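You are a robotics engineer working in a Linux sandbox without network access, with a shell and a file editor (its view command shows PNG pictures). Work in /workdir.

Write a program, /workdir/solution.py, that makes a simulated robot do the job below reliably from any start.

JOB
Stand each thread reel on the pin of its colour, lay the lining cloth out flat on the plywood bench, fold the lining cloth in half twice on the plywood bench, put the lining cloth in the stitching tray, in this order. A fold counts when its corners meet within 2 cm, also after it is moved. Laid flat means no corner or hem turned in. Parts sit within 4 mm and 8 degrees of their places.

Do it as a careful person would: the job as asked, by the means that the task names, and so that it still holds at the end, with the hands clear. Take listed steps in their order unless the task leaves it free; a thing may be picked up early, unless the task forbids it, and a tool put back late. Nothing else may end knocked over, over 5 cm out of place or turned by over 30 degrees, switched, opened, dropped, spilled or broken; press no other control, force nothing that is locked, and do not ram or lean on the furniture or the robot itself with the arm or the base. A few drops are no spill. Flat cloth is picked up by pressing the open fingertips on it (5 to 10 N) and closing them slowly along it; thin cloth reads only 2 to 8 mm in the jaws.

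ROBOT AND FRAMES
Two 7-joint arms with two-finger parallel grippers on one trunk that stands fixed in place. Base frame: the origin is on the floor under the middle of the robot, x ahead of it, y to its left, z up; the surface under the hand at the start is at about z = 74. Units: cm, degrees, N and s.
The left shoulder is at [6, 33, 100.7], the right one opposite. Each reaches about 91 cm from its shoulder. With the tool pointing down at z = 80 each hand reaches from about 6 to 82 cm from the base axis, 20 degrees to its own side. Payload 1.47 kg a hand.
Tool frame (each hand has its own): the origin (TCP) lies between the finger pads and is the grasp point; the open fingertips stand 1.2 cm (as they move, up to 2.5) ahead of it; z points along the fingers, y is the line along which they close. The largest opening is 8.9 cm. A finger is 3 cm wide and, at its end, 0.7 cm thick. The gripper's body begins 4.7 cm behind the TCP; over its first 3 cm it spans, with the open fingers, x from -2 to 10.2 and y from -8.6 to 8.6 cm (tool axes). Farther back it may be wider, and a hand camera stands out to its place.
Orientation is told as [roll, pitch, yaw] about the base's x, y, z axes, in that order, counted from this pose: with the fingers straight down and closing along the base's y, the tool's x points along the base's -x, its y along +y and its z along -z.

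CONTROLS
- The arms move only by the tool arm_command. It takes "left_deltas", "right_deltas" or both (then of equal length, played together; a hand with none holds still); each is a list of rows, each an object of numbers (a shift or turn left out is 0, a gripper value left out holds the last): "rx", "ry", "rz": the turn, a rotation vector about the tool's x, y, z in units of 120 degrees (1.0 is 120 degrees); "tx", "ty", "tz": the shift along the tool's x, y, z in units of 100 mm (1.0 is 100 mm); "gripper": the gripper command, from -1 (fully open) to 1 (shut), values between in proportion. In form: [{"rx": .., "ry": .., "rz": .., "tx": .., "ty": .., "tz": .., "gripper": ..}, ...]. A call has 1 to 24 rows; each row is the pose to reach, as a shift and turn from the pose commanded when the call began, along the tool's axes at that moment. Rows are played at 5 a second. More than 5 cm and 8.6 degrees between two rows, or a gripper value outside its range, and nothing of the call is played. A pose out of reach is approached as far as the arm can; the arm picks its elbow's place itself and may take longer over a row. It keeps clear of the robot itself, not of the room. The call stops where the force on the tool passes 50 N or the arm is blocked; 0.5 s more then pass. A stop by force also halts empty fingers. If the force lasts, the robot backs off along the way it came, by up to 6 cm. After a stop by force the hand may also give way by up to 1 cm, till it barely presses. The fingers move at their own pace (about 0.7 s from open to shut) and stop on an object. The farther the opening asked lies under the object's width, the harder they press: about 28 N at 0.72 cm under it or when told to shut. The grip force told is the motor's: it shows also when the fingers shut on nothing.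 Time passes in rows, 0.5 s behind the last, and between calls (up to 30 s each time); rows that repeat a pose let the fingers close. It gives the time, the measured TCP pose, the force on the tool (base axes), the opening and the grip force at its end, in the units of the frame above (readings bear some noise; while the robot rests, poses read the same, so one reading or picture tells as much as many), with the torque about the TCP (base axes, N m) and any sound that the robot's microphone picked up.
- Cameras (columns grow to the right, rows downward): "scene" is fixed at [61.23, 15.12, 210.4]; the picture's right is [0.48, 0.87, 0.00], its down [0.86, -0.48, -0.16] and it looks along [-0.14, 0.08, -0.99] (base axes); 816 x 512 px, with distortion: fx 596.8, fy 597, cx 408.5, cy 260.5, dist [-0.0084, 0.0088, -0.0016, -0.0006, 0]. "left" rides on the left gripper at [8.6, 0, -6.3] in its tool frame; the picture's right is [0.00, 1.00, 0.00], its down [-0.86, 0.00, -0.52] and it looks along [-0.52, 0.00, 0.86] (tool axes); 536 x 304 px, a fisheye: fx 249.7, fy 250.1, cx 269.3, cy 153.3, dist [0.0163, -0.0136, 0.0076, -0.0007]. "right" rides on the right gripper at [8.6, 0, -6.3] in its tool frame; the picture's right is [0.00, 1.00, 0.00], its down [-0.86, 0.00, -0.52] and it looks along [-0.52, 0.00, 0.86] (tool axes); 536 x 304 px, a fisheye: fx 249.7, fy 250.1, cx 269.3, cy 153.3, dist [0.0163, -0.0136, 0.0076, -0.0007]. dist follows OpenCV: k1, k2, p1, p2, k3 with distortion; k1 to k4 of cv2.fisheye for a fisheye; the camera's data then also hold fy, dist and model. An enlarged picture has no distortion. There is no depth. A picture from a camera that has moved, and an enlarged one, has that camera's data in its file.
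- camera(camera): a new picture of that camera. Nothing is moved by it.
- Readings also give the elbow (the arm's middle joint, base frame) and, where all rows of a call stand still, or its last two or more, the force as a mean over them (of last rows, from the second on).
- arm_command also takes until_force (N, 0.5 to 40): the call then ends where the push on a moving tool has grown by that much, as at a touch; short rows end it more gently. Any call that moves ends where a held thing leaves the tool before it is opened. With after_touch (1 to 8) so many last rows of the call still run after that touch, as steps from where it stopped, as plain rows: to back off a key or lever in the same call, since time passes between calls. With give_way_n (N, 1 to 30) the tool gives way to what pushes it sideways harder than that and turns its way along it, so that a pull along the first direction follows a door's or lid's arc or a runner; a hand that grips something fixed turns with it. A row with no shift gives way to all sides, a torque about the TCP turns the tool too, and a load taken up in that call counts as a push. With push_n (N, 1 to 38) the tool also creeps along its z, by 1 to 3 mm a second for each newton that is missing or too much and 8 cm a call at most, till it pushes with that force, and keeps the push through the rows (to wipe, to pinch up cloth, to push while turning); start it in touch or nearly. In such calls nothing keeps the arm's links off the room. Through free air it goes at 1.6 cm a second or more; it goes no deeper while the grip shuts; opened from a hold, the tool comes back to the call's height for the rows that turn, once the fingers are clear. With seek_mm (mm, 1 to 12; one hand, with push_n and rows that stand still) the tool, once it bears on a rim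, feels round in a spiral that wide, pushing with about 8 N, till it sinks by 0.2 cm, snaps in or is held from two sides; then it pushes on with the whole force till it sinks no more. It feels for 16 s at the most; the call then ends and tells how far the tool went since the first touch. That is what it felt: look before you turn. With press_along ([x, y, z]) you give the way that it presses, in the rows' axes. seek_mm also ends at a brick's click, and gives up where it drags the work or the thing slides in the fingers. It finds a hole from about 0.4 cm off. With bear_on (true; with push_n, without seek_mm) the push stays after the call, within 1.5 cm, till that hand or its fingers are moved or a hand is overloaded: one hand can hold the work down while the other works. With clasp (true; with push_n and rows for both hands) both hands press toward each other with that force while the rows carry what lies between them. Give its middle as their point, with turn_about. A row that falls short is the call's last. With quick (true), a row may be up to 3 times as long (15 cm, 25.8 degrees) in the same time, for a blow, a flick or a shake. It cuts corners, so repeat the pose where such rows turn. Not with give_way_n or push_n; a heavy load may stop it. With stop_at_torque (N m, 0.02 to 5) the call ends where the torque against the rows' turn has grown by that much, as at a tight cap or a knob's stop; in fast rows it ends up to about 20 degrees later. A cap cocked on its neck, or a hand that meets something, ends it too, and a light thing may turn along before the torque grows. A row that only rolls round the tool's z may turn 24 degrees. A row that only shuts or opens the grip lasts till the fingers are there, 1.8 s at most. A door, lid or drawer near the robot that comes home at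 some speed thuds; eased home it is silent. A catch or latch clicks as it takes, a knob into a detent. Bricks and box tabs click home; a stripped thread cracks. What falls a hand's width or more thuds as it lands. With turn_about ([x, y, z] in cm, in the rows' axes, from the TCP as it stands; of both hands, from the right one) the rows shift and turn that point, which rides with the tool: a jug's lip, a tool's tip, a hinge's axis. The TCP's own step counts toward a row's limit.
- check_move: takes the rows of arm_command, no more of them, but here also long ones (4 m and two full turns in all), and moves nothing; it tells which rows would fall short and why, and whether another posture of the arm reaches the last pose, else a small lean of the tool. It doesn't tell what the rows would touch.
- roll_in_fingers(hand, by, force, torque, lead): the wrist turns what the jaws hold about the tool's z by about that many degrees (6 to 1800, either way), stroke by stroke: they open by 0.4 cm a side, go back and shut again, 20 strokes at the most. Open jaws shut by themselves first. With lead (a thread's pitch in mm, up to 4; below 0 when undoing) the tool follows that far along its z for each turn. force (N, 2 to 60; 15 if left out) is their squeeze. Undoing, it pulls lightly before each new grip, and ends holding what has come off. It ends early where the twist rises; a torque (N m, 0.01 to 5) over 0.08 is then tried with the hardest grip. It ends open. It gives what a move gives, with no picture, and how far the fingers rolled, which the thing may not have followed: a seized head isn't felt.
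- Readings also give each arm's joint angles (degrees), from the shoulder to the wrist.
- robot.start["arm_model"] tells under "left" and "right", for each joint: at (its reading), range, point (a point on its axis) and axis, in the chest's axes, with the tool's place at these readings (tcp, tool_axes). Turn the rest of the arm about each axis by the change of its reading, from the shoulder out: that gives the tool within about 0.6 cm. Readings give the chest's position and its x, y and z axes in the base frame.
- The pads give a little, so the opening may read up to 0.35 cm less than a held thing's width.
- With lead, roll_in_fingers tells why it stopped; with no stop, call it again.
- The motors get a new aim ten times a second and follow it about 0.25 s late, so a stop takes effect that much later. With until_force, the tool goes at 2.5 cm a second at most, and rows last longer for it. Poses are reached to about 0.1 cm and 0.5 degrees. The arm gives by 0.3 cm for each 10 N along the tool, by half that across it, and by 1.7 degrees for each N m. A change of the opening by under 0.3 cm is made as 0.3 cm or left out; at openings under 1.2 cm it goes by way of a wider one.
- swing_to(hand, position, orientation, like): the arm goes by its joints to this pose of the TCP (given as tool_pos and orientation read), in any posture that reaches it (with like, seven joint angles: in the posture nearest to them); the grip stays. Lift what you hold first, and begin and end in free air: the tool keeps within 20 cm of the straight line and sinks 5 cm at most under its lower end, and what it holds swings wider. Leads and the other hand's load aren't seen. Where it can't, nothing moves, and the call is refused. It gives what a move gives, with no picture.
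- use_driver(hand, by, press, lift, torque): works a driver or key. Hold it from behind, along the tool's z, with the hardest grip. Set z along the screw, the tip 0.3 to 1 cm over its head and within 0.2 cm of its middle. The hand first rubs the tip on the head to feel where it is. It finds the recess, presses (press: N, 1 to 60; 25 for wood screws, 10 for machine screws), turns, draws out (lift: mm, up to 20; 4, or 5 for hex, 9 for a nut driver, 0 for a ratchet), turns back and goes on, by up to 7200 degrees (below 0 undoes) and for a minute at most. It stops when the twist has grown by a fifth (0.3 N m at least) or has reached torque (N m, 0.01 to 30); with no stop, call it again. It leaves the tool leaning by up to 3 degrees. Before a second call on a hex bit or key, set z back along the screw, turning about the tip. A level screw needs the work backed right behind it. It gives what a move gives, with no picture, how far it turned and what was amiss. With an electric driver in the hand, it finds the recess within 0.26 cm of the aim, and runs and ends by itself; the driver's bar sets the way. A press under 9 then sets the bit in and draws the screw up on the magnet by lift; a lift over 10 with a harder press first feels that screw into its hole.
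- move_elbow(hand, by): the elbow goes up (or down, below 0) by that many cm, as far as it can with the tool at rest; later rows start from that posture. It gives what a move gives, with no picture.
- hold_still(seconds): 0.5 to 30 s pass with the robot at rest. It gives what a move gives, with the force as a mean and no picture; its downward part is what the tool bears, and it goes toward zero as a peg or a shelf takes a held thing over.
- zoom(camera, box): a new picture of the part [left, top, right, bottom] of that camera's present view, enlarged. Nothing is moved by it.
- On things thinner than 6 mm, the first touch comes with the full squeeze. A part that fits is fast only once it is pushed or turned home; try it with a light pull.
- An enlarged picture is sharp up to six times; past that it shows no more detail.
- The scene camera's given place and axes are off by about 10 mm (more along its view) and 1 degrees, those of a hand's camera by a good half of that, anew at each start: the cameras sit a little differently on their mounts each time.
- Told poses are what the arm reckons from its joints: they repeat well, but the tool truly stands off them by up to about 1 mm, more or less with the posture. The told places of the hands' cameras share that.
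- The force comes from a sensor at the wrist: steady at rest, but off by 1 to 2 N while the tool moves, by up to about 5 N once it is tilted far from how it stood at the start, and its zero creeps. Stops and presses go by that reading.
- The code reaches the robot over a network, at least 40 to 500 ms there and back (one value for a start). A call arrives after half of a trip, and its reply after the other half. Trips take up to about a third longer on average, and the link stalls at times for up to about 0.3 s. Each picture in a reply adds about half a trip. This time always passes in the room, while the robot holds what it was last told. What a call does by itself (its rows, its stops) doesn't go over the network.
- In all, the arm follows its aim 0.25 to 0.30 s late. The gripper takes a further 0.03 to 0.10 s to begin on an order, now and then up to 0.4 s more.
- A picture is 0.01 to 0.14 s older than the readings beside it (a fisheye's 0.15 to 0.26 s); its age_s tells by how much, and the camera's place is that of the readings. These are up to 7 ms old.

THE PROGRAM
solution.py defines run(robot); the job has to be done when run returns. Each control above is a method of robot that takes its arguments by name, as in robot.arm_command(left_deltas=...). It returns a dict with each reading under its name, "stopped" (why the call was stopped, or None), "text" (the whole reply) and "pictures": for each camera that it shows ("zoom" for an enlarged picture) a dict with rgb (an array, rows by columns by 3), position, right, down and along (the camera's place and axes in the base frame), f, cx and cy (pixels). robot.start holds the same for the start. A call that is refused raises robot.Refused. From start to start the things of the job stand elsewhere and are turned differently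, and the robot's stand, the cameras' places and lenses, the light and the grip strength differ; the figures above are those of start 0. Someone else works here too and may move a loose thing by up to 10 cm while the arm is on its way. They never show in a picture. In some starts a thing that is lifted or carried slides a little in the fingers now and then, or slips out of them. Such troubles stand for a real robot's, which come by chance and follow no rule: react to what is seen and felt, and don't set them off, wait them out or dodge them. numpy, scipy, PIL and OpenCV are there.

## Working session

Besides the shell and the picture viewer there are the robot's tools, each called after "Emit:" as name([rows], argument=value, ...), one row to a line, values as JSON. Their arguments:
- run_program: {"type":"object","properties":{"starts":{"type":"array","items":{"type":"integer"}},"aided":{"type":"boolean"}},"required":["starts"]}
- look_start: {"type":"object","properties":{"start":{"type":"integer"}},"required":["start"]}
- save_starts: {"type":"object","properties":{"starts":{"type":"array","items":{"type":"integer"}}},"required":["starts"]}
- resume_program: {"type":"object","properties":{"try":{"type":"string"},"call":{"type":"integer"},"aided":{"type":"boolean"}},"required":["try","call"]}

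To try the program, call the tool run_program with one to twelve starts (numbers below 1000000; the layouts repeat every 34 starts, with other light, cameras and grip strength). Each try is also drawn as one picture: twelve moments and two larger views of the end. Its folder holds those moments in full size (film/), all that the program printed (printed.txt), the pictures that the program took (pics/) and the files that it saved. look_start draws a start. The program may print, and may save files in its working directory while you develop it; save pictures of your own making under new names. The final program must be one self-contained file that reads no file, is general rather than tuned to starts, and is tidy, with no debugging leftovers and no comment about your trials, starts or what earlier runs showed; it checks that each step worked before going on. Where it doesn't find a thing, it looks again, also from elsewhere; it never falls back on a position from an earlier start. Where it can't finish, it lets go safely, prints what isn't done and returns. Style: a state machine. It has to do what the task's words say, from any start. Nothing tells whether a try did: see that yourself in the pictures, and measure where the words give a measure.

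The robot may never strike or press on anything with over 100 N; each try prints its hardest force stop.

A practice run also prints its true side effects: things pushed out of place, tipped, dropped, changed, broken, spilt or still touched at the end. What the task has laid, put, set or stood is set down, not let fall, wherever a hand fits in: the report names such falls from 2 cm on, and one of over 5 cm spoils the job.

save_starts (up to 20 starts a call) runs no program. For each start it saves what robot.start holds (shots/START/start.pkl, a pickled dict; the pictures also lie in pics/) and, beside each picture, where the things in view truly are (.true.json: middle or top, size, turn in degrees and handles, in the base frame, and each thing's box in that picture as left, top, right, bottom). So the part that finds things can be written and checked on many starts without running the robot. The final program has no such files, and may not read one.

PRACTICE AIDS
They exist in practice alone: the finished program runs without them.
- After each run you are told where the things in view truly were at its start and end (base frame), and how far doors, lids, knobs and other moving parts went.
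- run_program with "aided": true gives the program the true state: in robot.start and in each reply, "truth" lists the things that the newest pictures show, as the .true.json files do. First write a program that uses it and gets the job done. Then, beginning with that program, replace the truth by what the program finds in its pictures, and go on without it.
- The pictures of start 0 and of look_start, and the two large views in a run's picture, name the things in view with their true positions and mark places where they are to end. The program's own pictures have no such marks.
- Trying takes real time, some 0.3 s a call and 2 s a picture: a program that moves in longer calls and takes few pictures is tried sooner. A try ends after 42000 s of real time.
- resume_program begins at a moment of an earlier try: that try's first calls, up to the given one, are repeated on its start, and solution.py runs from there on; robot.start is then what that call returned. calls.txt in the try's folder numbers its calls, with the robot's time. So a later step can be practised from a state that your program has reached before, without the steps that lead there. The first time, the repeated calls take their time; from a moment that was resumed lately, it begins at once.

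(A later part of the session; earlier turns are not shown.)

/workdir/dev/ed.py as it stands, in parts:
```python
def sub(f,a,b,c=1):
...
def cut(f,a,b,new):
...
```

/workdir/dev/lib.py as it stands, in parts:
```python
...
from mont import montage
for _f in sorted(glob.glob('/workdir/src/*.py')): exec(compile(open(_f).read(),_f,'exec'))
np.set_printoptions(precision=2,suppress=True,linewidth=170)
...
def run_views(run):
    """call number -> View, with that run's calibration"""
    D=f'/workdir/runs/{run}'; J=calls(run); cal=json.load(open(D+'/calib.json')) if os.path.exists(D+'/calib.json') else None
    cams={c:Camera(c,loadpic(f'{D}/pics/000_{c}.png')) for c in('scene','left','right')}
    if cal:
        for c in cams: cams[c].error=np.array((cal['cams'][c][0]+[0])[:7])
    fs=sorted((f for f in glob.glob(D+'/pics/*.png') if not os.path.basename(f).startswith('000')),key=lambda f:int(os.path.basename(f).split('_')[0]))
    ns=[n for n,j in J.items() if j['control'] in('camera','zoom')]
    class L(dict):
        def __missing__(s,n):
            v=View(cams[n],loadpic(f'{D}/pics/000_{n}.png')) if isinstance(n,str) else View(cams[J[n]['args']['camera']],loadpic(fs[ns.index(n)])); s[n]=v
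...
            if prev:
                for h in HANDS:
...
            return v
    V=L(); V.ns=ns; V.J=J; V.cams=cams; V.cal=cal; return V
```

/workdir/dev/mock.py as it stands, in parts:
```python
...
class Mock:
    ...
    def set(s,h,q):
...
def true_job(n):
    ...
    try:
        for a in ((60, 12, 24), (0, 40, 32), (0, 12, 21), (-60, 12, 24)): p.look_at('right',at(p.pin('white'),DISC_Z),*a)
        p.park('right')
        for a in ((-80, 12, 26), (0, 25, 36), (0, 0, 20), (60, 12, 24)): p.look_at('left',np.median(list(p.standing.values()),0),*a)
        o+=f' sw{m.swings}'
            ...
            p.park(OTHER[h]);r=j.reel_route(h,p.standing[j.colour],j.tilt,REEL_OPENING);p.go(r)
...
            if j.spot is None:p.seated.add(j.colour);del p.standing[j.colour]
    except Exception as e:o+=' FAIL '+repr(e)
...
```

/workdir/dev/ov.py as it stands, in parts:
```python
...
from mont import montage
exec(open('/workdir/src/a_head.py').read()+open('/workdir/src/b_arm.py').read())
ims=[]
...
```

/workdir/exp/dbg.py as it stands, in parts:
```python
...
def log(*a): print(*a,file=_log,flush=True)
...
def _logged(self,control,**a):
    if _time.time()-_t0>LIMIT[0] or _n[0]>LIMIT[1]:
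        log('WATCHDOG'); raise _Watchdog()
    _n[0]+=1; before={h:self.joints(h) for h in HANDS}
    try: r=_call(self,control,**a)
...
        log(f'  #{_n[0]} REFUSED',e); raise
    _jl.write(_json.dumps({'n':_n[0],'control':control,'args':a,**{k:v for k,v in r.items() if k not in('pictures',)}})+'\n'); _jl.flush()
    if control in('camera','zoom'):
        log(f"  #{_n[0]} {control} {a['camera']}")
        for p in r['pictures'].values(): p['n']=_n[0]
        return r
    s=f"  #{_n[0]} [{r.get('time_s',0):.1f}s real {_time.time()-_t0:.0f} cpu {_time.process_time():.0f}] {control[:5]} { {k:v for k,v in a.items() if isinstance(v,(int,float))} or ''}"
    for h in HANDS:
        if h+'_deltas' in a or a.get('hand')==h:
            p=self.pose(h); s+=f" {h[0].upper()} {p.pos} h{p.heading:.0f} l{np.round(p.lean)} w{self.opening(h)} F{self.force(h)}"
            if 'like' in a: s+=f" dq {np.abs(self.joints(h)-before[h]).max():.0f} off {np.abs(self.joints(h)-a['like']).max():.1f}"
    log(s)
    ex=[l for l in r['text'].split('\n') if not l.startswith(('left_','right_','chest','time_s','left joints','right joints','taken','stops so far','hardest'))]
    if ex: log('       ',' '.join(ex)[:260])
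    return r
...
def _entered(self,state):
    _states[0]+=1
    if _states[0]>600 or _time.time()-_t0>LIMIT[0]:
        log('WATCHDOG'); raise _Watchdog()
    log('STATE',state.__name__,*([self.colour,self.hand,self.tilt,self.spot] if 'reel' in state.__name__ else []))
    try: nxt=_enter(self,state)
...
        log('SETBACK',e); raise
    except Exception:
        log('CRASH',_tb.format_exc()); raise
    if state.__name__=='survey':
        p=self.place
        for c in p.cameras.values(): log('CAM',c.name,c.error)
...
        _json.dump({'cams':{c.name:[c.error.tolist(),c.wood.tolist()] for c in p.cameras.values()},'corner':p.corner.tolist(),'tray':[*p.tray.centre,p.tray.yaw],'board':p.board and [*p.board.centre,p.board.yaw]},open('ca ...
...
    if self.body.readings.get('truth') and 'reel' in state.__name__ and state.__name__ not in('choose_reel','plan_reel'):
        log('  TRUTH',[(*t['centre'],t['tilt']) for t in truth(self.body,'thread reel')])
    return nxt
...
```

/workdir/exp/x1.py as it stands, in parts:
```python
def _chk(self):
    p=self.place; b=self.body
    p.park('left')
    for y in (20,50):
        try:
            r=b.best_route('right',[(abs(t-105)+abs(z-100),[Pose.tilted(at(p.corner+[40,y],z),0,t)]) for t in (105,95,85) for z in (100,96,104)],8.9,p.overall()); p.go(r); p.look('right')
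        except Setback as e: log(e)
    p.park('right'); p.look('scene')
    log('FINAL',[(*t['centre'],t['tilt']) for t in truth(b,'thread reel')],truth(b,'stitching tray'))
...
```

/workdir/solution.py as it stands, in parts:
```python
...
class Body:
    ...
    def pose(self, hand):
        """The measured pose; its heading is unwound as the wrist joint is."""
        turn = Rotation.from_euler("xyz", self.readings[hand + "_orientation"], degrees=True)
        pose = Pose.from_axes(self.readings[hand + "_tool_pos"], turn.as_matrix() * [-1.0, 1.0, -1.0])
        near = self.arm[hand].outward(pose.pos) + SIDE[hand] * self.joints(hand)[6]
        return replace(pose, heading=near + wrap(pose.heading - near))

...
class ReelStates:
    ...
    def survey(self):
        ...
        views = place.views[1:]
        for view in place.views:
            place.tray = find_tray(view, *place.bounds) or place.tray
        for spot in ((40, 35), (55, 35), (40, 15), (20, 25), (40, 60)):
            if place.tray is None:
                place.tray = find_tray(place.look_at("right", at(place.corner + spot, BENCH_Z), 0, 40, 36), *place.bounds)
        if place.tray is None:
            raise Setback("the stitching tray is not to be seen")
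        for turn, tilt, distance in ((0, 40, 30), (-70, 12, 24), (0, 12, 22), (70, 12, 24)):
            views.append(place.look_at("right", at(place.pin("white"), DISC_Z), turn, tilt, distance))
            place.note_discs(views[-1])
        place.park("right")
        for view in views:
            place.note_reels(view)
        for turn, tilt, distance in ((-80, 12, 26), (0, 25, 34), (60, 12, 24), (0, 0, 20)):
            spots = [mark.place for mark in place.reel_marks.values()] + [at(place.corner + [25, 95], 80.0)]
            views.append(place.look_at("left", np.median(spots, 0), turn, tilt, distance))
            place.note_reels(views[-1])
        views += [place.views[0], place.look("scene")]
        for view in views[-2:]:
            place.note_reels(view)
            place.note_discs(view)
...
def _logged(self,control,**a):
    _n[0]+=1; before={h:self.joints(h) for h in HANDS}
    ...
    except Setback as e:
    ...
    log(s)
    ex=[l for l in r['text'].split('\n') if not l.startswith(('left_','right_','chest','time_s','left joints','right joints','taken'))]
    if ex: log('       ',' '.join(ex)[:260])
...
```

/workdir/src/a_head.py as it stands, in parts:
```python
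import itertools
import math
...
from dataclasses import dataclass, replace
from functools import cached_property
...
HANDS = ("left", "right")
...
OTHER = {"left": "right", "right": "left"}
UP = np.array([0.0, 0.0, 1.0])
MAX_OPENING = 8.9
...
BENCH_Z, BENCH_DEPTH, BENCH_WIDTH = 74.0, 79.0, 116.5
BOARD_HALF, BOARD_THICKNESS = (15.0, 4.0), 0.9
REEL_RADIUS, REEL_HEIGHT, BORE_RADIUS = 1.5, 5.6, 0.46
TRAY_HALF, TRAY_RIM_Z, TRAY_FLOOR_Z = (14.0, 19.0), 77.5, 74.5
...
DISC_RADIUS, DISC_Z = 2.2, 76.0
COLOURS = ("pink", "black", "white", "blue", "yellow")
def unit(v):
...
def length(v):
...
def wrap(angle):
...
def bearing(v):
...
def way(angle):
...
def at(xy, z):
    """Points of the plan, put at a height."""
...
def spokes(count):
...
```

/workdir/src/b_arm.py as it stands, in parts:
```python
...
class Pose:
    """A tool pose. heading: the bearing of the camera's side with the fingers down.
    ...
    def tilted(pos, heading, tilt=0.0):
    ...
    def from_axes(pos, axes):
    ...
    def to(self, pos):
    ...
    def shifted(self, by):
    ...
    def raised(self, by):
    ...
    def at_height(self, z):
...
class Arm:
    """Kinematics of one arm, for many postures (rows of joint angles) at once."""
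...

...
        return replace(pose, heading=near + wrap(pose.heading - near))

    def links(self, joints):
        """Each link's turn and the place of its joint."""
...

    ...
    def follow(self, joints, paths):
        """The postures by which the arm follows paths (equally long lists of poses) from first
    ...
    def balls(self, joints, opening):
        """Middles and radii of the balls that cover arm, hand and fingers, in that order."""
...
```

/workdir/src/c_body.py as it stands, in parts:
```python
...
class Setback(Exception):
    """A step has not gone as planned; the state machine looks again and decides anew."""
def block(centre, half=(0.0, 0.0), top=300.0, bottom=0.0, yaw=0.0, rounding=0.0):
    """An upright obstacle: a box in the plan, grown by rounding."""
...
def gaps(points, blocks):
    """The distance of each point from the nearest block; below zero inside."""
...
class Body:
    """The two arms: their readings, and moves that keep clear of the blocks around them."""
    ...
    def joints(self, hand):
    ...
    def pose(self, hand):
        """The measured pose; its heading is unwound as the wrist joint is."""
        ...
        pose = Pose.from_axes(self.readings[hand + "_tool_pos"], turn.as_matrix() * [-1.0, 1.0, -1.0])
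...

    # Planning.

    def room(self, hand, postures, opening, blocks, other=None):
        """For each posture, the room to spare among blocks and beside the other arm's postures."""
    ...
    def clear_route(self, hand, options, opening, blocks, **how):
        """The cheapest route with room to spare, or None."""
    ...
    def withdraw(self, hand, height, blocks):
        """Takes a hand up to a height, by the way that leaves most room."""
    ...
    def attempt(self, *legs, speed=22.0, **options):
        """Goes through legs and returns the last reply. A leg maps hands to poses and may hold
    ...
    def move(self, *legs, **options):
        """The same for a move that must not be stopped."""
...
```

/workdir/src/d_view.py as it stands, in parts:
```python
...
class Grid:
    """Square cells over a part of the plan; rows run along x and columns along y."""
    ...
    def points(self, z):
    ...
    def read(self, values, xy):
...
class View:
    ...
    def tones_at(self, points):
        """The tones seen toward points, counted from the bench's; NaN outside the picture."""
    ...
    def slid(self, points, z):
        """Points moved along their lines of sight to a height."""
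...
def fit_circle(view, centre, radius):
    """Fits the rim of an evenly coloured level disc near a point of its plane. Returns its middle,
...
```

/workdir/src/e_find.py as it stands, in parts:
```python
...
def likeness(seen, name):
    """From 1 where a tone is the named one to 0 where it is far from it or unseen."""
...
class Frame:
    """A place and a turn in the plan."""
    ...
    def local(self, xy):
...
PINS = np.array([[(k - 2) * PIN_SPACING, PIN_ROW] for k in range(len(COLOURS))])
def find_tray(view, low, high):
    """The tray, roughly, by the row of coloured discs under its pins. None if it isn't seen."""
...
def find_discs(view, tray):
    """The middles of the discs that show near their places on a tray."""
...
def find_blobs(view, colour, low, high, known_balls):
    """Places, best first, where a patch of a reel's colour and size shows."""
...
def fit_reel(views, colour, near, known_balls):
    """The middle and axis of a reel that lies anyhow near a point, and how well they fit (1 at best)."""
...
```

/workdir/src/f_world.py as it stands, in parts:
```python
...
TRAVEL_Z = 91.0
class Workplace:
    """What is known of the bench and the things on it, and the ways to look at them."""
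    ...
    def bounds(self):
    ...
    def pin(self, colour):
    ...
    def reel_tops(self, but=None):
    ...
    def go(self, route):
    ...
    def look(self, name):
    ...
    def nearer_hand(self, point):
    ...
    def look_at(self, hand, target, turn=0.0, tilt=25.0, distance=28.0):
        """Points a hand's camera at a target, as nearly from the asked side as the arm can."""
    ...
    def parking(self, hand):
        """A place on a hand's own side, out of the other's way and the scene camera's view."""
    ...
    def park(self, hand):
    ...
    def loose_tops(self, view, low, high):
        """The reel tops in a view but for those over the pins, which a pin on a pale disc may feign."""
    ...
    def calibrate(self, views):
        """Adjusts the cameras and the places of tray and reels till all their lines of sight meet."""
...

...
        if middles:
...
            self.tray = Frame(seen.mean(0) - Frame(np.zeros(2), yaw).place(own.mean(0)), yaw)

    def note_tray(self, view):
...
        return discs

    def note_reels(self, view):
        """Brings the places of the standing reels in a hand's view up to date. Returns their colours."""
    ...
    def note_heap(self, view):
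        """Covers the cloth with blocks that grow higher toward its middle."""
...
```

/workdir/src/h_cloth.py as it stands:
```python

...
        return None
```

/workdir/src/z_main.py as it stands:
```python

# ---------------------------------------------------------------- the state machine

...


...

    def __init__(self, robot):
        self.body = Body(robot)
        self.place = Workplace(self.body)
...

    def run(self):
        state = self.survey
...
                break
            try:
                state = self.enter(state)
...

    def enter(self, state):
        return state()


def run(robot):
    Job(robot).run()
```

```bash
cd /workdir; cat > src/g_reels.py <<'E'


# ---------------------------------------------------------------- states: the reels

REEL_OPENING, RELEASE_OPENING = 4.8, 3.8
GRIP_TILTS = (0, 15, 30, 42, -15, 54)
SETTING_TILTS = (55, 62, 68, -45, -38)
LYING_GRIP = (1.7, 0.8)  # how far the TCP stands off a lying reel's axis, and in from its end


class ReelStates:
    """The states that find the reels and the pins, and bring them together."""

    def survey(self):
        """Looks at pins and reels from several sides; that also tells how the cameras are mounted."""
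        place = self.place
        views = list(place.first_views)
        for view in views:
            place.tray = find_tray(view, *place.bounds) or place.tray
        for spot in ((45, 30), (25, 25), (60, 35), (40, 12), (40, 60)):
            if place.tray is None:
                view = place.look_at("right", at(place.corner + spot, BENCH_Z), tilt=40, distance=34)
                place.tray = find_tray(view, *place.bounds)
        if place.tray is None:
            raise Setback("the stitching tray is not to be seen")
        for turn, tilt, distance in ((60, 12, 24), (0, 40, 32), (0, 12, 21), (-60, 12, 24)):
            views.append(place.look_at("right", at(place.pin("white"), DISC_Z), turn, tilt, distance))
            place.tray = find_tray(views[-1], *place.bounds) or place.tray
        place.park("right")
        tops = [top for view in place.first_views for top, _ in place.loose_tops(view, *place.bounds)]
        middle = np.median(tops + [at(place.corner + [25.0, 95.0], 80.0)], 0)
        for turn, tilt, distance in ((-80, 12, 26), (0, 25, 36), (0, 0, 20), (60, 12, 24)):
            views.append(place.look_at("left", middle, turn, tilt, distance))
        place.park("left")
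        views.append(place.look("scene"))
        place.calibrate(views)
        place.note_heap(views[-1])
        self.fallback = self.recover_reel
        return self.choose_reel

    def choose_reel(self):
        """Takes the reels in the order of their pins, from the farther end of the row."""
        place = self.place
        shoulder = self.body.arm["right"].shoulder[:2]
        order = max(COLOURS, COLOURS[::-1], key=lambda row: length(place.pin(row[0]) - shoulder))
        waiting = [colour for colour in order if colour not in place.seated and self.tries[colour] < 9]
        if not waiting:
            return self.check_reels
        self.colour = min(waiting, key=lambda colour: self.tries[colour] // 5)
        self.tries[self.colour] += 1
        return self.plan_reel if self.colour in place.standing else self.find_reel

    def free_route(self, hand, options, opening):
        """The best route beside the parked other arm, or None. After several tries it may brush the cloth."""
        place = self.place
        blocks = [b for b in place.blocks(but=self.colour) if self.tries[self.colour] < 3 or b not in place.heap]
        return self.body.clear_route(hand, options, opening, blocks, other=place.parking(OTHER[hand]).postures)

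    def reel_route(self, hand, top, tilt, opening, stand_off=0.0):
        """A route down to the grip on a reel that has its top at a point."""
        outward = self.body.arm[hand].outward(top)
        options = []
        for turn in range(-150, 151, 15):
            grip = Pose.tilted(top, outward + turn, tilt)
            above = grip.at_height(TRAVEL_Z).shifted(-stand_off * way(grip.heading))
            options.append((abs(turn) * (0.1 + max(tilt, 0) / 100), [above, grip.raised(7.5), grip]))
        return self.free_route(hand, options, opening)

    def pin_route(self, hand, tilt):
        return self.reel_route(hand, self.place.seat(self.colour), tilt, RELEASE_OPENING, max(0.0, 1.0 + tilt / 10))

    def bare_spots(self):
        """Where the top of a reel may be on bare bench between the arms, the handiest places first."""
        place = self.place
        spots = Grid(place.corner + 7.0, place.bounds[1] - 10.0, 3.0).points(BENCH_Z + 0.5).reshape(-1, 3)
        blocks = place.blocks(but=self.colour) + [block(place.tray.centre, TRAY_HALF, yaw=place.tray.yaw)]
        if place.board:
            blocks.append(block(place.board.centre, BOARD_HALF, yaw=place.board.yaw))
        free = gaps(spots, blocks)
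        reach = np.max([length(spots[:, :2] - arm.shoulder[:2]) for arm in self.body.arm.values()], 0)
        edge = spots[:, 0] - place.corner[0]
        cost = np.maximum(reach - 62, 0) + 3 * np.maximum(9 - free, 0) + np.maximum(18 - edge, 0) + reach / 50
        return [at(spots[k], BENCH_Z + REEL_HEIGHT) for k in np.argsort(cost) if free[k] > 4.0][:90:5]

    def plan_reel(self):
        """Chooses hand, grip and goal: the pin if that hand reaches it, else a spot for the next grip."""
        top = self.place.standing[self.colour]
        grips = [(hand, tilt) for tilt in GRIP_TILTS for hand in HANDS]
        pinning = [grip for grip in grips if self.pin_route(*grip)]
        taking = [(hand, tilt) for hand, tilt in grips if self.reel_route(hand, top, tilt, REEL_OPENING)]
        for hand, tilt in taking:
            if (hand, tilt) in pinning:
                self.hand, self.tilt, self.spot = hand, tilt, None
                return self.take_reel
        for spot in self.bare_spots():
            if any(self.reel_route(hand, spot, tilt, REEL_OPENING) for hand, tilt in pinning):
                for hand, tilt in taking:
                    if self.reel_route(hand, spot, tilt, RELEASE_OPENING):
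                        self.hand, self.tilt, self.spot = hand, tilt, spot
                        return self.take_reel
        raise Setback(f"no hand can bring the {self.colour} reel on")

    def holds_reel(self):
        return self.gripping and 2.0 < self.body.opening(self.hand) < 6.2

    def grip_and_lift(self, grip, above):
        body, hand = self.body, self.hand
        body.move({hand: grip}, until_force=8)
        self.gripping = True
        self.place.standing.pop(self.colour, None)
        self.last_seen = grip.pos
        body.move({"open": {hand: 0.0}, hand: grip, "wait": 0.4}, {hand: grip.raised(1.0)}, {hand: above})
        if not self.holds_reel():
            raise Setback(f"the {self.colour} reel is not in the fingers")

    def let_go(self, opening=RELEASE_OPENING):
        hand, here = self.hand, self.body.pose(self.hand)
        self.gripping, self.last_seen = False, here.pos
        self.body.move({"open": {hand: opening}, "wait": 0.2}, {hand: here.raised(3.0), "speed": 8.0},
                       {hand: here.at_height(TRAVEL_Z)})

    def take_reel(self):
        body, place, hand = self.body, self.place, self.hand
        self.last_seen = place.standing[self.colour]
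        route = self.reel_route(hand, self.last_seen, self.tilt, REEL_OPENING)
        place.park(OTHER[hand])
        place.go(route)
        above, _, planned = route.keys
        body.move({hand: planned.raised(4.5), "open": {hand: REEL_OPENING}})
        if self.colour not in place.note_reels(place.look(hand)):
            raise Setback(f"the {self.colour} reel is no longer where it stood")
        grip = planned.to(place.standing[self.colour])
        postures, _ = body.arm[hand].follow(body.joints(hand)[None], [[grip.raised(2.0), grip]])
        if (length(grip.pos - planned.pos) > 0.8
                or body.room(hand, postures, REEL_OPENING, place.blocks(but=self.colour)).min() < min(route.room, 0) - 2):
            body.move({hand: above})
            return self.choose_reel
        self.grip_and_lift(grip, above)
        return self.pin_reel if self.spot is None else self.set_reel_down

    def set_reel_down(self):
        """Stands the held reel on the bench, to be gripped anew."""
        body, place, hand = self.body, self.place, self.hand
        spots = self.bare_spots() if self.spot is None else [self.spot]
        route = next(filter(None, (self.reel_route(hand, spot, self.tilt, REEL_OPENING) for spot in spots)), None)
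        if route is None:
            raise Setback(f"there is nowhere to set the {self.colour} reel down")
        place.go(route)
        down = route.keys[-1]
        body.move({hand: down.raised(2.5)}, speed=15.0)
        body.attempt({hand: down.raised(-0.8)}, speed=2.0, until_force=3)
        self.let_go(REEL_OPENING)
        place.standing[self.colour] = at(down.pos, BENCH_Z + REEL_HEIGHT)
        return self.choose_reel if self.colour in place.note_reels(place.look(hand)) else self.find_reel

    def pin_reel(self):
        body, place, hand = self.body, self.place, self.hand
        route = self.pin_route(hand, self.tilt)
        if route is None:
            raise Setback(f"no clear way to the {self.colour} pin")
        place.go(route)
        discs = place.note_tray(place.look(hand))
        if self.colour not in discs:
            self.tray_lost = True
            raise Setback(f"the {self.colour} pin is no longer where it was")
        seated = route.keys[-1].to(at(discs[self.colour], DISC_Z + REEL_HEIGHT))
        lowest = seated.pos[2] - 0.7
        body.move({hand: seated.raised(7.5)}, {hand: seated.raised(5.8), "speed": 8.0})
        body.attempt({hand: seated.at_height(lowest)}, speed=2.0, until_force=3)
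        if self.holds_reel() and body.pose(hand).pos[2] > lowest + 3.0:
            body.attempt({hand: body.pose(hand), "wait": 0.4}, push_n=5, seek_mm=5,
                         press_along=(-UP @ seated.axes).tolist())
            body.attempt({hand: body.pose(hand).at_height(lowest)}, speed=2.0, until_force=3)
        if not self.holds_reel() or body.pose(hand).pos[2] > lowest + 3.0:
            raise Setback(f"the {self.colour} reel has not gone on its pin")
        self.let_go()
        if self.colour not in self.seen_seated(place.look(hand), [self.colour]):
            return self.find_reel
        place.seated.add(self.colour)
        return self.choose_reel

    def seen_seated(self, view, colours):
        """The tops of those reels that a view shows upright on their pins."""
        tops = {}
        for colour in colours:
            seat = self.place.seat(colour)
            top, radius, share = fit_circle(view, seat, REEL_RADIUS)
            ring = view.tones_at(top + at(spokes(24), 0.0))
            if (share > 0.5 and abs(radius - REEL_RADIUS) < 0.12 and length(top - seat) < 0.7
                    and likeness(ring, "flange").mean() > 0.3):
                tops[colour] = top
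        return tops

    def known_balls(self):
        """Balls over what may be taken for the sought reel: the other reels and its own pin's disc."""
        tops = self.place.reel_tops(but=self.colour)
        return ([(top - down * UP, 1.9) for top in tops for down in (0.0, 2.0, 4.0, 5.4)]
                + [(at(self.place.pin(self.colour), DISC_Z), DISC_RADIUS + 0.1)])

    def reel_leads(self):
        """Yields places where the sought reel may be: near where it was, then all over the bench."""
        place = self.place
        low, high = place.bounds[0] - 1.0, place.bounds[1] + 1.0
        spots = [self.last_seen[:2], None] + [place.corner + [x, y] for x in (20, 55) for y in (95, 60, 25)]
        for spot in spots:
            if spot is None:
                for hand in HANDS:
                    place.park(hand)
                view = place.look("scene")
                place.note_heap(view)
            else:
                place.park(OTHER[place.nearer_hand(spot)])
                view = place.look_at(place.nearer_hand(spot), at(spot, BENCH_Z + 2.0), tilt=20, distance=32)
            tops = [top for top, _ in place.loose_tops(view, low, high)
                    if all(length(view.slid(top, known[2]) - known) > 2.0 for known in place.reel_tops(self.colour))]
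            yield from find_blobs(view, self.colour, low, high, self.known_balls())[:2] + tops

    def find_reel(self):
        """Looks for a reel that was moved or has slipped, and tells whether it stands or lies."""
        place = self.place
        place.standing.pop(self.colour, None)
        if length(self.last_seen[:2] - place.pin(self.colour)) < 3.0:
            place.park("left")
            if self.seen_seated(place.look_at("right", place.seat(self.colour), distance=22), [self.colour]):
                place.seated.add(self.colour)
                return self.choose_reel
        tried = []
        for lead in self.reel_leads():
            if len(tried) > 5 or any(length(lead[:2] - old[:2]) < 3.0 for old in tried):
                continue
            tried.append(lead)
            hand, views = place.nearer_hand(lead), []
            place.park(OTHER[hand])
            for turn, tilt in ((0, 0), (-70, 5), (70, 5), (0, 55)):
                views.append(place.look_at(hand, at(lead, BENCH_Z + 3.0), turn, tilt, 22))
                if self.colour in place.note_reels(views[-1]):
                    return self.choose_reel
            middle, axis, agreement = fit_reel(views, self.colour, at(lead, BENCH_Z + 2.0), self.known_balls())
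            if agreement > 0.4:
                self.lying = middle, axis
                return self.right_reel
        self.tries[self.colour] += 4
        return self.choose_reel

    def right_reel(self):
        """Takes a lying reel slantwise near one end, so that a turn of the hand stands it up."""
        middle, axis = self.lying
        off, inward = LYING_GRIP
        for tilt, hand in itertools.product(SETTING_TILTS, HANDS):
            options = []
            for up in (axis, -axis):
                down = unit(up[2] * up - UP)
                out, (c, s) = np.sign(tilt) * down, way(tilt)
                x, z = c * out + s * up, s * out - c * up
                pos = middle + (REEL_HEIGHT / 2 - inward) * up - off * down
                grip = self.body.arm[hand].unwound(Pose.from_axes(pos, np.column_stack([x, np.cross(z, x), z])))
                options.append((0.0, [grip.at_height(TRAVEL_Z), grip]))
            route = self.free_route(hand, options, REEL_OPENING)
            spots = (spot - inward * UP for spot in (self.bare_spots() if route else []))
            spot = next((spot for spot in spots if self.reel_route(hand, spot, tilt, REEL_OPENING)), None)
            if spot is not None:
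                self.hand, self.tilt, self.spot = hand, tilt, spot
                self.reach_lying_reel(route, REEL_OPENING)
                return self.set_reel_down
        return self.shift_reel

    def reach_lying_reel(self, route, opening):
        above, grip = route.keys
        self.place.park(OTHER[route.hand])
        self.place.go(route)
        self.body.move({route.hand: grip.raised(3.8), "open": {route.hand: opening}}, speed=15.0)
        self.grip_and_lift(grip, above)

    def end_grip_route(self, hand, middle, headings, tilt, aside, opening):
        options = []
        for heading in headings:
            rise = 2.3 * way(tilt)[0] + 1.5 * abs(way(tilt)[1]) - 0.9
            grip = self.body.arm[hand].unwound(Pose.tilted(middle + at(aside * way(heading), rise), heading, tilt))
            options.append((0.0, [grip.at_height(TRAVEL_Z), grip]))
        return self.free_route(hand, options, opening)

    def shift_reel(self):
        """Takes a reel that lies in a tight place by its ends and lays it where there is room."""
        middle, axis = self.lying
        headings = (bearing(axis) + 90, bearing(axis) - 90)
        for opening, aside, tilt, hand in itertools.product((7.4, 6.6), (0.0, 1.0, -1.0, -2.0), GRIP_TILTS, HANDS):
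            route = self.end_grip_route(hand, middle, headings, tilt, aside, opening)
            for spot in self.bare_spots() if route else []:
                outward = self.body.arm[hand].outward(spot)
                laying = self.end_grip_route(hand, at(spot, BENCH_Z + 1.4), (outward - 70, outward + 70), tilt,
                                             aside, opening)
                if laying:
                    self.hand, self.tilt = hand, None
                    self.reach_lying_reel(route, opening)
                    self.place.go(laying)
                    self.body.move({hand: laying.keys[-1].raised(2.0)}, speed=15.0)
                    self.body.attempt({hand: laying.keys[-1].raised(-0.5)}, speed=2.0, until_force=3)
                    self.let_go(opening)
                    return self.choose_reel
        self.tries[self.colour] += 1
        raise Setback(f"no hand can take the lying {self.colour} reel")

    def recover_reel(self):
        """After a setback: hands up, a held reel back on the bench, and another look."""
        body, place = self.body, self.place
        if self.gripping and not (self.holds_reel() and self.tilt is not None):
            self.gripping, self.last_seen = False, body.pose(self.hand).pos
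            body.attempt({"open": {self.hand: MAX_OPENING}, "wait": 2.0})
        for hand in HANDS:
            body.withdraw(hand, TRAVEL_Z, place.blocks())
        if self.gripping:
            self.spot = None
            return self.set_reel_down
        place.standing.pop(self.colour, None)
        return self.choose_reel

    def check_reels(self):
        """Makes sure that all reels stand on their pins, and where that leaves the tray."""
        place = self.place
        place.park("left")
        tops = {}
        for turn in (0, 40, -40):
            if place.seated - set(tops):
                view = place.look_at("right", place.seat("white"), turn, 25, 27)
                tops.update(self.seen_seated(view, COLOURS))
        missing, place.seated = place.seated - set(tops), set(tops)
        place.fit_tray(tops)
        for colour in missing:
            self.last_seen = place.seat(colour)
        return self.choose_reel if missing else self.begin_cloth
E
cd dev; python - <<'E'
from ed import *
sub('src/b_arm.py',"    def links(",'''    def unwound(self, pose, roll=0.0):
        """The same pose, with its heading within half a turn of where a roll of the wrist points."""
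        near = self.outward(pose.pos) + self.side * roll
        return replace(pose, heading=near + wrap(pose.heading - near))

    def links(''')
cut('src/c_body.py',"        near = self.arm[hand].outward(pose.pos) +","\n    # Planning","        return self.arm[hand].unwound(pose, self.joints(hand)[6])\n")
cut('src/f_world.py',"    def note_tray","    def note_reels",'''    def fit_tray(self, middles):
        """Moves the tray so that its pins are under the middles of their colours."""
        if middles:
            own = np.array([PINS[COLOURS.index(colour)] for colour in middles])
            seen = np.array(list(middles.values()))[:, :2]
            yaw = bearing((own[:, 0] - own[:, 0].mean()) @ seen) if len(middles) > 2 else self.tray.yaw
            self.tray = Frame(seen.mean(0) - Frame(np.zeros(2), yaw).place(own.mean(0)), yaw)

    def note_tray(self, view):
        """Brings the tray's place up to date. Returns the middles of the free discs that show."""
        discs = {colour: middle for colour, middle in find_discs(view, self.tray).items() if colour not in self.seated}
        self.fit_tray(discs)
        return discs

''')
sub('src/g_reels.py','''        discs = place.note_tray(place.look(hand))
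        if self.colour not in discs:
            self.tray_lost = True
            raise Setback(f"the {self.colour} pin is no longer where it was")
''','''        discs = place.note_tray(place.look(hand))
        if self.colour not in discs:
            return self.find_pins
''')
sub('src/g_reels.py',"    def seen_seated(",'''    def find_pins(self):
        """Looks for the pins from farther off, when they aren't where they were."""
        place = self.place
        self.tries["pins"] += 1
        view = place.look_at(self.hand, at(place.pin("white"), DISC_Z), 30 * (-1) ** self.tries["pins"], 25, 32)
        place.tray = find_tray(view, *place.bounds) or find_tray(place.look("scene"), *place.bounds) or place.tray
        place.note_tray(view)
        if self.tries["pins"] % 3 == 0:
            raise Setback(f"the {self.colour} pin is not to be seen")
        return self.pin_reel

    def seen_seated(''')
sub('src/a_head.py',"import math\n","import math\nfrom collections import Counter\n")
open('/workdir/src/h_cloth.py','w').write('''

class ClothStates:
    def begin_cloth(self):
        return None
''')
open('/workdir/src/z_main.py','w').write('''

# ---------------------------------------------------------------- the state machine

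MOST_STATES, MOST_SETBACKS, MOST_SECONDS = 400, 40, 3000.0


class Job(ReelStates, ClothStates):
    """Each state does one step, checks it and returns the next state. A setback leads to the
    fallback state of the present part of the job."""

    def __init__(self, robot):
        self.body = Body(robot)
        self.place = Workplace(self.body)
        self.fallback = self.survey
        self.tries = Counter()
        self.colour = self.hand = self.tilt = self.spot = self.lying = None
        self.last_seen = at(self.place.corner + [25.0, 95.0], BENCH_Z)
        self.gripping = False

    def run(self):
        state = self.survey
        for _ in range(MOST_STATES):
            if not state or self.tries["setbacks"] > MOST_SETBACKS or self.body.readings["time_s"] > MOST_SECONDS:
                break
            try:
                state = self.enter(state)
            except (Setback, self.body.robot.Refused):
                self.tries["setbacks"] += 1
                state = self.fallback

    def enter(self, state):
        return state()


def run(robot):
    Job(robot).run()
''')
f='exp/dbg.py'
sub(f,"    except Setback as e:\n        log(f'  #","    except self.robot.Refused as e:\n        log(f'  #")
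sub(f,"    except Setback as e:\n        log('SETBACK'","    except (Setback,self.body.robot.Refused) as e:\n        log('SETBACK'")
cut(f,"        log('PLACE'","        _json.dump","        log('PLACE',p.corner,p.tray,p.board,p.standing)\n")
sub(f,"'taken'))","'taken','stops so far','hardest'))")
sub(f,"    if self.body.readings.get('truth') and","    if state.__name__=='find_reel': log('  LYING',self.lying,self.place.standing.get(self.colour))\n    if self.body.readings.get('truth') and")
f='dev/mock.py'
s=open('/workdir/'+f).read().replace('p.reels','p.standing').replace('j.seated','p.seated').replace("g=j.seat() if j.spot is None else j.spot;r=j.reel_route(h,g,j.tilt,RELEASE_OPENING);p.go(r);p.standing[j.colour]=g","r=j.pin_route(h,j.tilt) if j.spot is None else j.reel_route(h,j.spot,j.tilt,REEL_OPENING);p.go(r);p.standing[j.colour]=j.spot").replace("p.seated.add(j.colour)","p.seated.add(j.colour);del p.standing[j.colour]").replace("((0, 40, 30), (-70, 12, 24), (0, 12, 22), (70, 12, 24))","((60, 12, 24), (0, 40, 32), (0, 12, 21), (-60, 12, 24))").replace("((-80, 12, 26), (0, 25, 34), (60, 12, 24), (0, 0, 20))","((-80, 12, 26), (0, 25, 36), (0, 0, 20), (60, 12, 24))")
open('/workdir/'+f,'w').write(s)
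sub('dev/lib.py',"np.array(cal['cams'][c][0])","np.array((cal['cams'][c][0]+[0])[:7])")
sub('dev/lib.py',"; s[n]=v; return v","""; s[n]=v
            prev=[j for k,j in J.items() if not isinstance(n,str) and k<n and 'left_width' in j]
            if prev:
                for h in HANDS:
                    c,r=Arm(h,[0,0,100.7]).balls(np.array([prev[-1][h+'_joint angles']]),prev[-1][h+'_width']); v.balls+=list(zip(c[0],r))
            return v""")
E
cat > recal.py <<'E'
from mock import *
for s in (14,31,4,9,29,8,0,17,26,30,23):
    run=f'007_start{s}';V=run_views(run);m,j,p=true_job(s);true=dict(p.standing);tt=p.tray;p.standing={};tb=p.board;p.board=None
    for c in V.cams.values(): c.error=np.zeros(7)
    p.cameras=V.cams;first=[n for n in V.ns if V.J[n]['args']['camera']=='scene'][0];p.first_views=[V['scene'],V['left'],V['right']]
    p.tray=find_tray(V[V.ns[3]],*p.bounds);t0=time.process_time()
    p.calibrate(p.first_views+[V[n] for n in V.ns if n<=first])
    V.cal['cams']={c.name:[c.error.tolist(),0] for c in p.cameras.values()};json.dump(V.cal,open(f'../runs/{run}/calib.json','w'))
    E=np.array([p.standing[c]-true[c] for c in p.standing])
    print(s,len(E),np.median(E,0),abs(E).max(0),'pin',tt.local(p.pin('white')),'f',np.array([c.error[6] for c in p.cameras.values()]),p.board.centre-tb.centre,round(time.process_time()-t0,1))
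E
timeout 250 python recal.py 2>&1 | tail -15; ./par.sh mock.py | grep -i "fail\|error" | cut -c1-200 | head
```

```text
14 5 [-0.03 -0.05 -0.  ] [0.09 0.1  0.  ] pin [ 0.08 14.71] f [0.08 0.04 0.23] [0.3 0.3] 5.6
31 5 [ 0.1  -0.04 -0.  ] [0.17 0.15 0.01] pin [-0.14 14.71] f [-0.05 -0.66 -0.19] [ 0.7 -0.1] 3.9
4 5 [ 0.08  0.01 -0.  ] [0.14 0.06 0.01] pin [-0.03 14.81] f [-0.12 -0.27 -0.41] [0.5 0. ] 4.1
9 5 [-0.03  0.03 -0.  ] [0.06 0.1  0.01] pin [ 0.16 14.58] f [ 0.11  0.37 -0.12] [0.7 0.1] 4.4
29 5 [-0.05 -0.09  0.  ] [0.12 0.18 0.01] pin [-0.17 14.63] f [0.08 0.16 0.49] [0.3 0.2] 3.2
8 5 [ 0.06 -0.04 -0.  ] [0.12 0.08 0.  ] pin [ 0.05 14.67] f [-0.24  0.06 -0.06] [ 0.5 -0.1] 4.1
0 4 [ 0.08 -0.11 -0.  ] [0.13 0.21 0.01] pin [-0.07 14.84] f [ 0.15 -0.21  0.31] [0.8 0.5] 3.9
17 5 [-0.   -0.02 -0.  ] [0.07 0.11 0.01] pin [-0.01 14.73] f [ 0.14  0.06 -0.12] [0.5 0.3] 3.6
26 5 [ 0.09  0.16 -0.  ] [0.13 0.19 0.01] pin [ 0.03 14.65] f [-0.06 -0.68 -0.39] [0.5 0.3] 3.7
30 5 [-0.15 -0.08 -0.  ] [0.34 0.11 0.01] pin [ 0.14 14.56] f [-0.2  -0.19  0.04] [ 0.2 -0.4] 4.6
23 5 [-0.01  0.06 -0.  ] [0.08 0.07 0.01] pin [ 0.06 14.73] f [-0.01 -0.18 -0.34] [0.5 0.2] 5.3
0: sw9 FAIL AttributeError("'Workplace' object has no attribute 'views'") sw9 cpu 0
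1: sw10 FAIL AttributeError("'Workplace' object has no attribute 'views'") sw10 cpu 0
2: sw10 FAIL AttributeError("'Workplace' object has no attribute 'views'") sw10 cpu 0
3: sw10 FAIL AttributeError("'Workplace' object has no attribute 'views'") sw10 cpu 0
4: sw11 FAIL AttributeError("'Workplace' object has no attribute 'views'") sw11 cpu 1
5: sw11 FAIL AttributeError("'Workplace' object has no attribute 'views'") sw11 cpu 1
6: sw9 FAIL AttributeError("'Workplace' object has no attribute 'views'") sw9 cpu 0
7: sw9 FAIL AttributeError("'Workplace' object has no attribute 'views'") sw9 cpu 0
8: sw9 FAIL AttributeError("'Workplace' object has no attribute 'views'") sw9 cpu 0
9: sw11 FAIL AttributeError("'Workplace' object has no attribute 'views'") sw11 cpu 0
```

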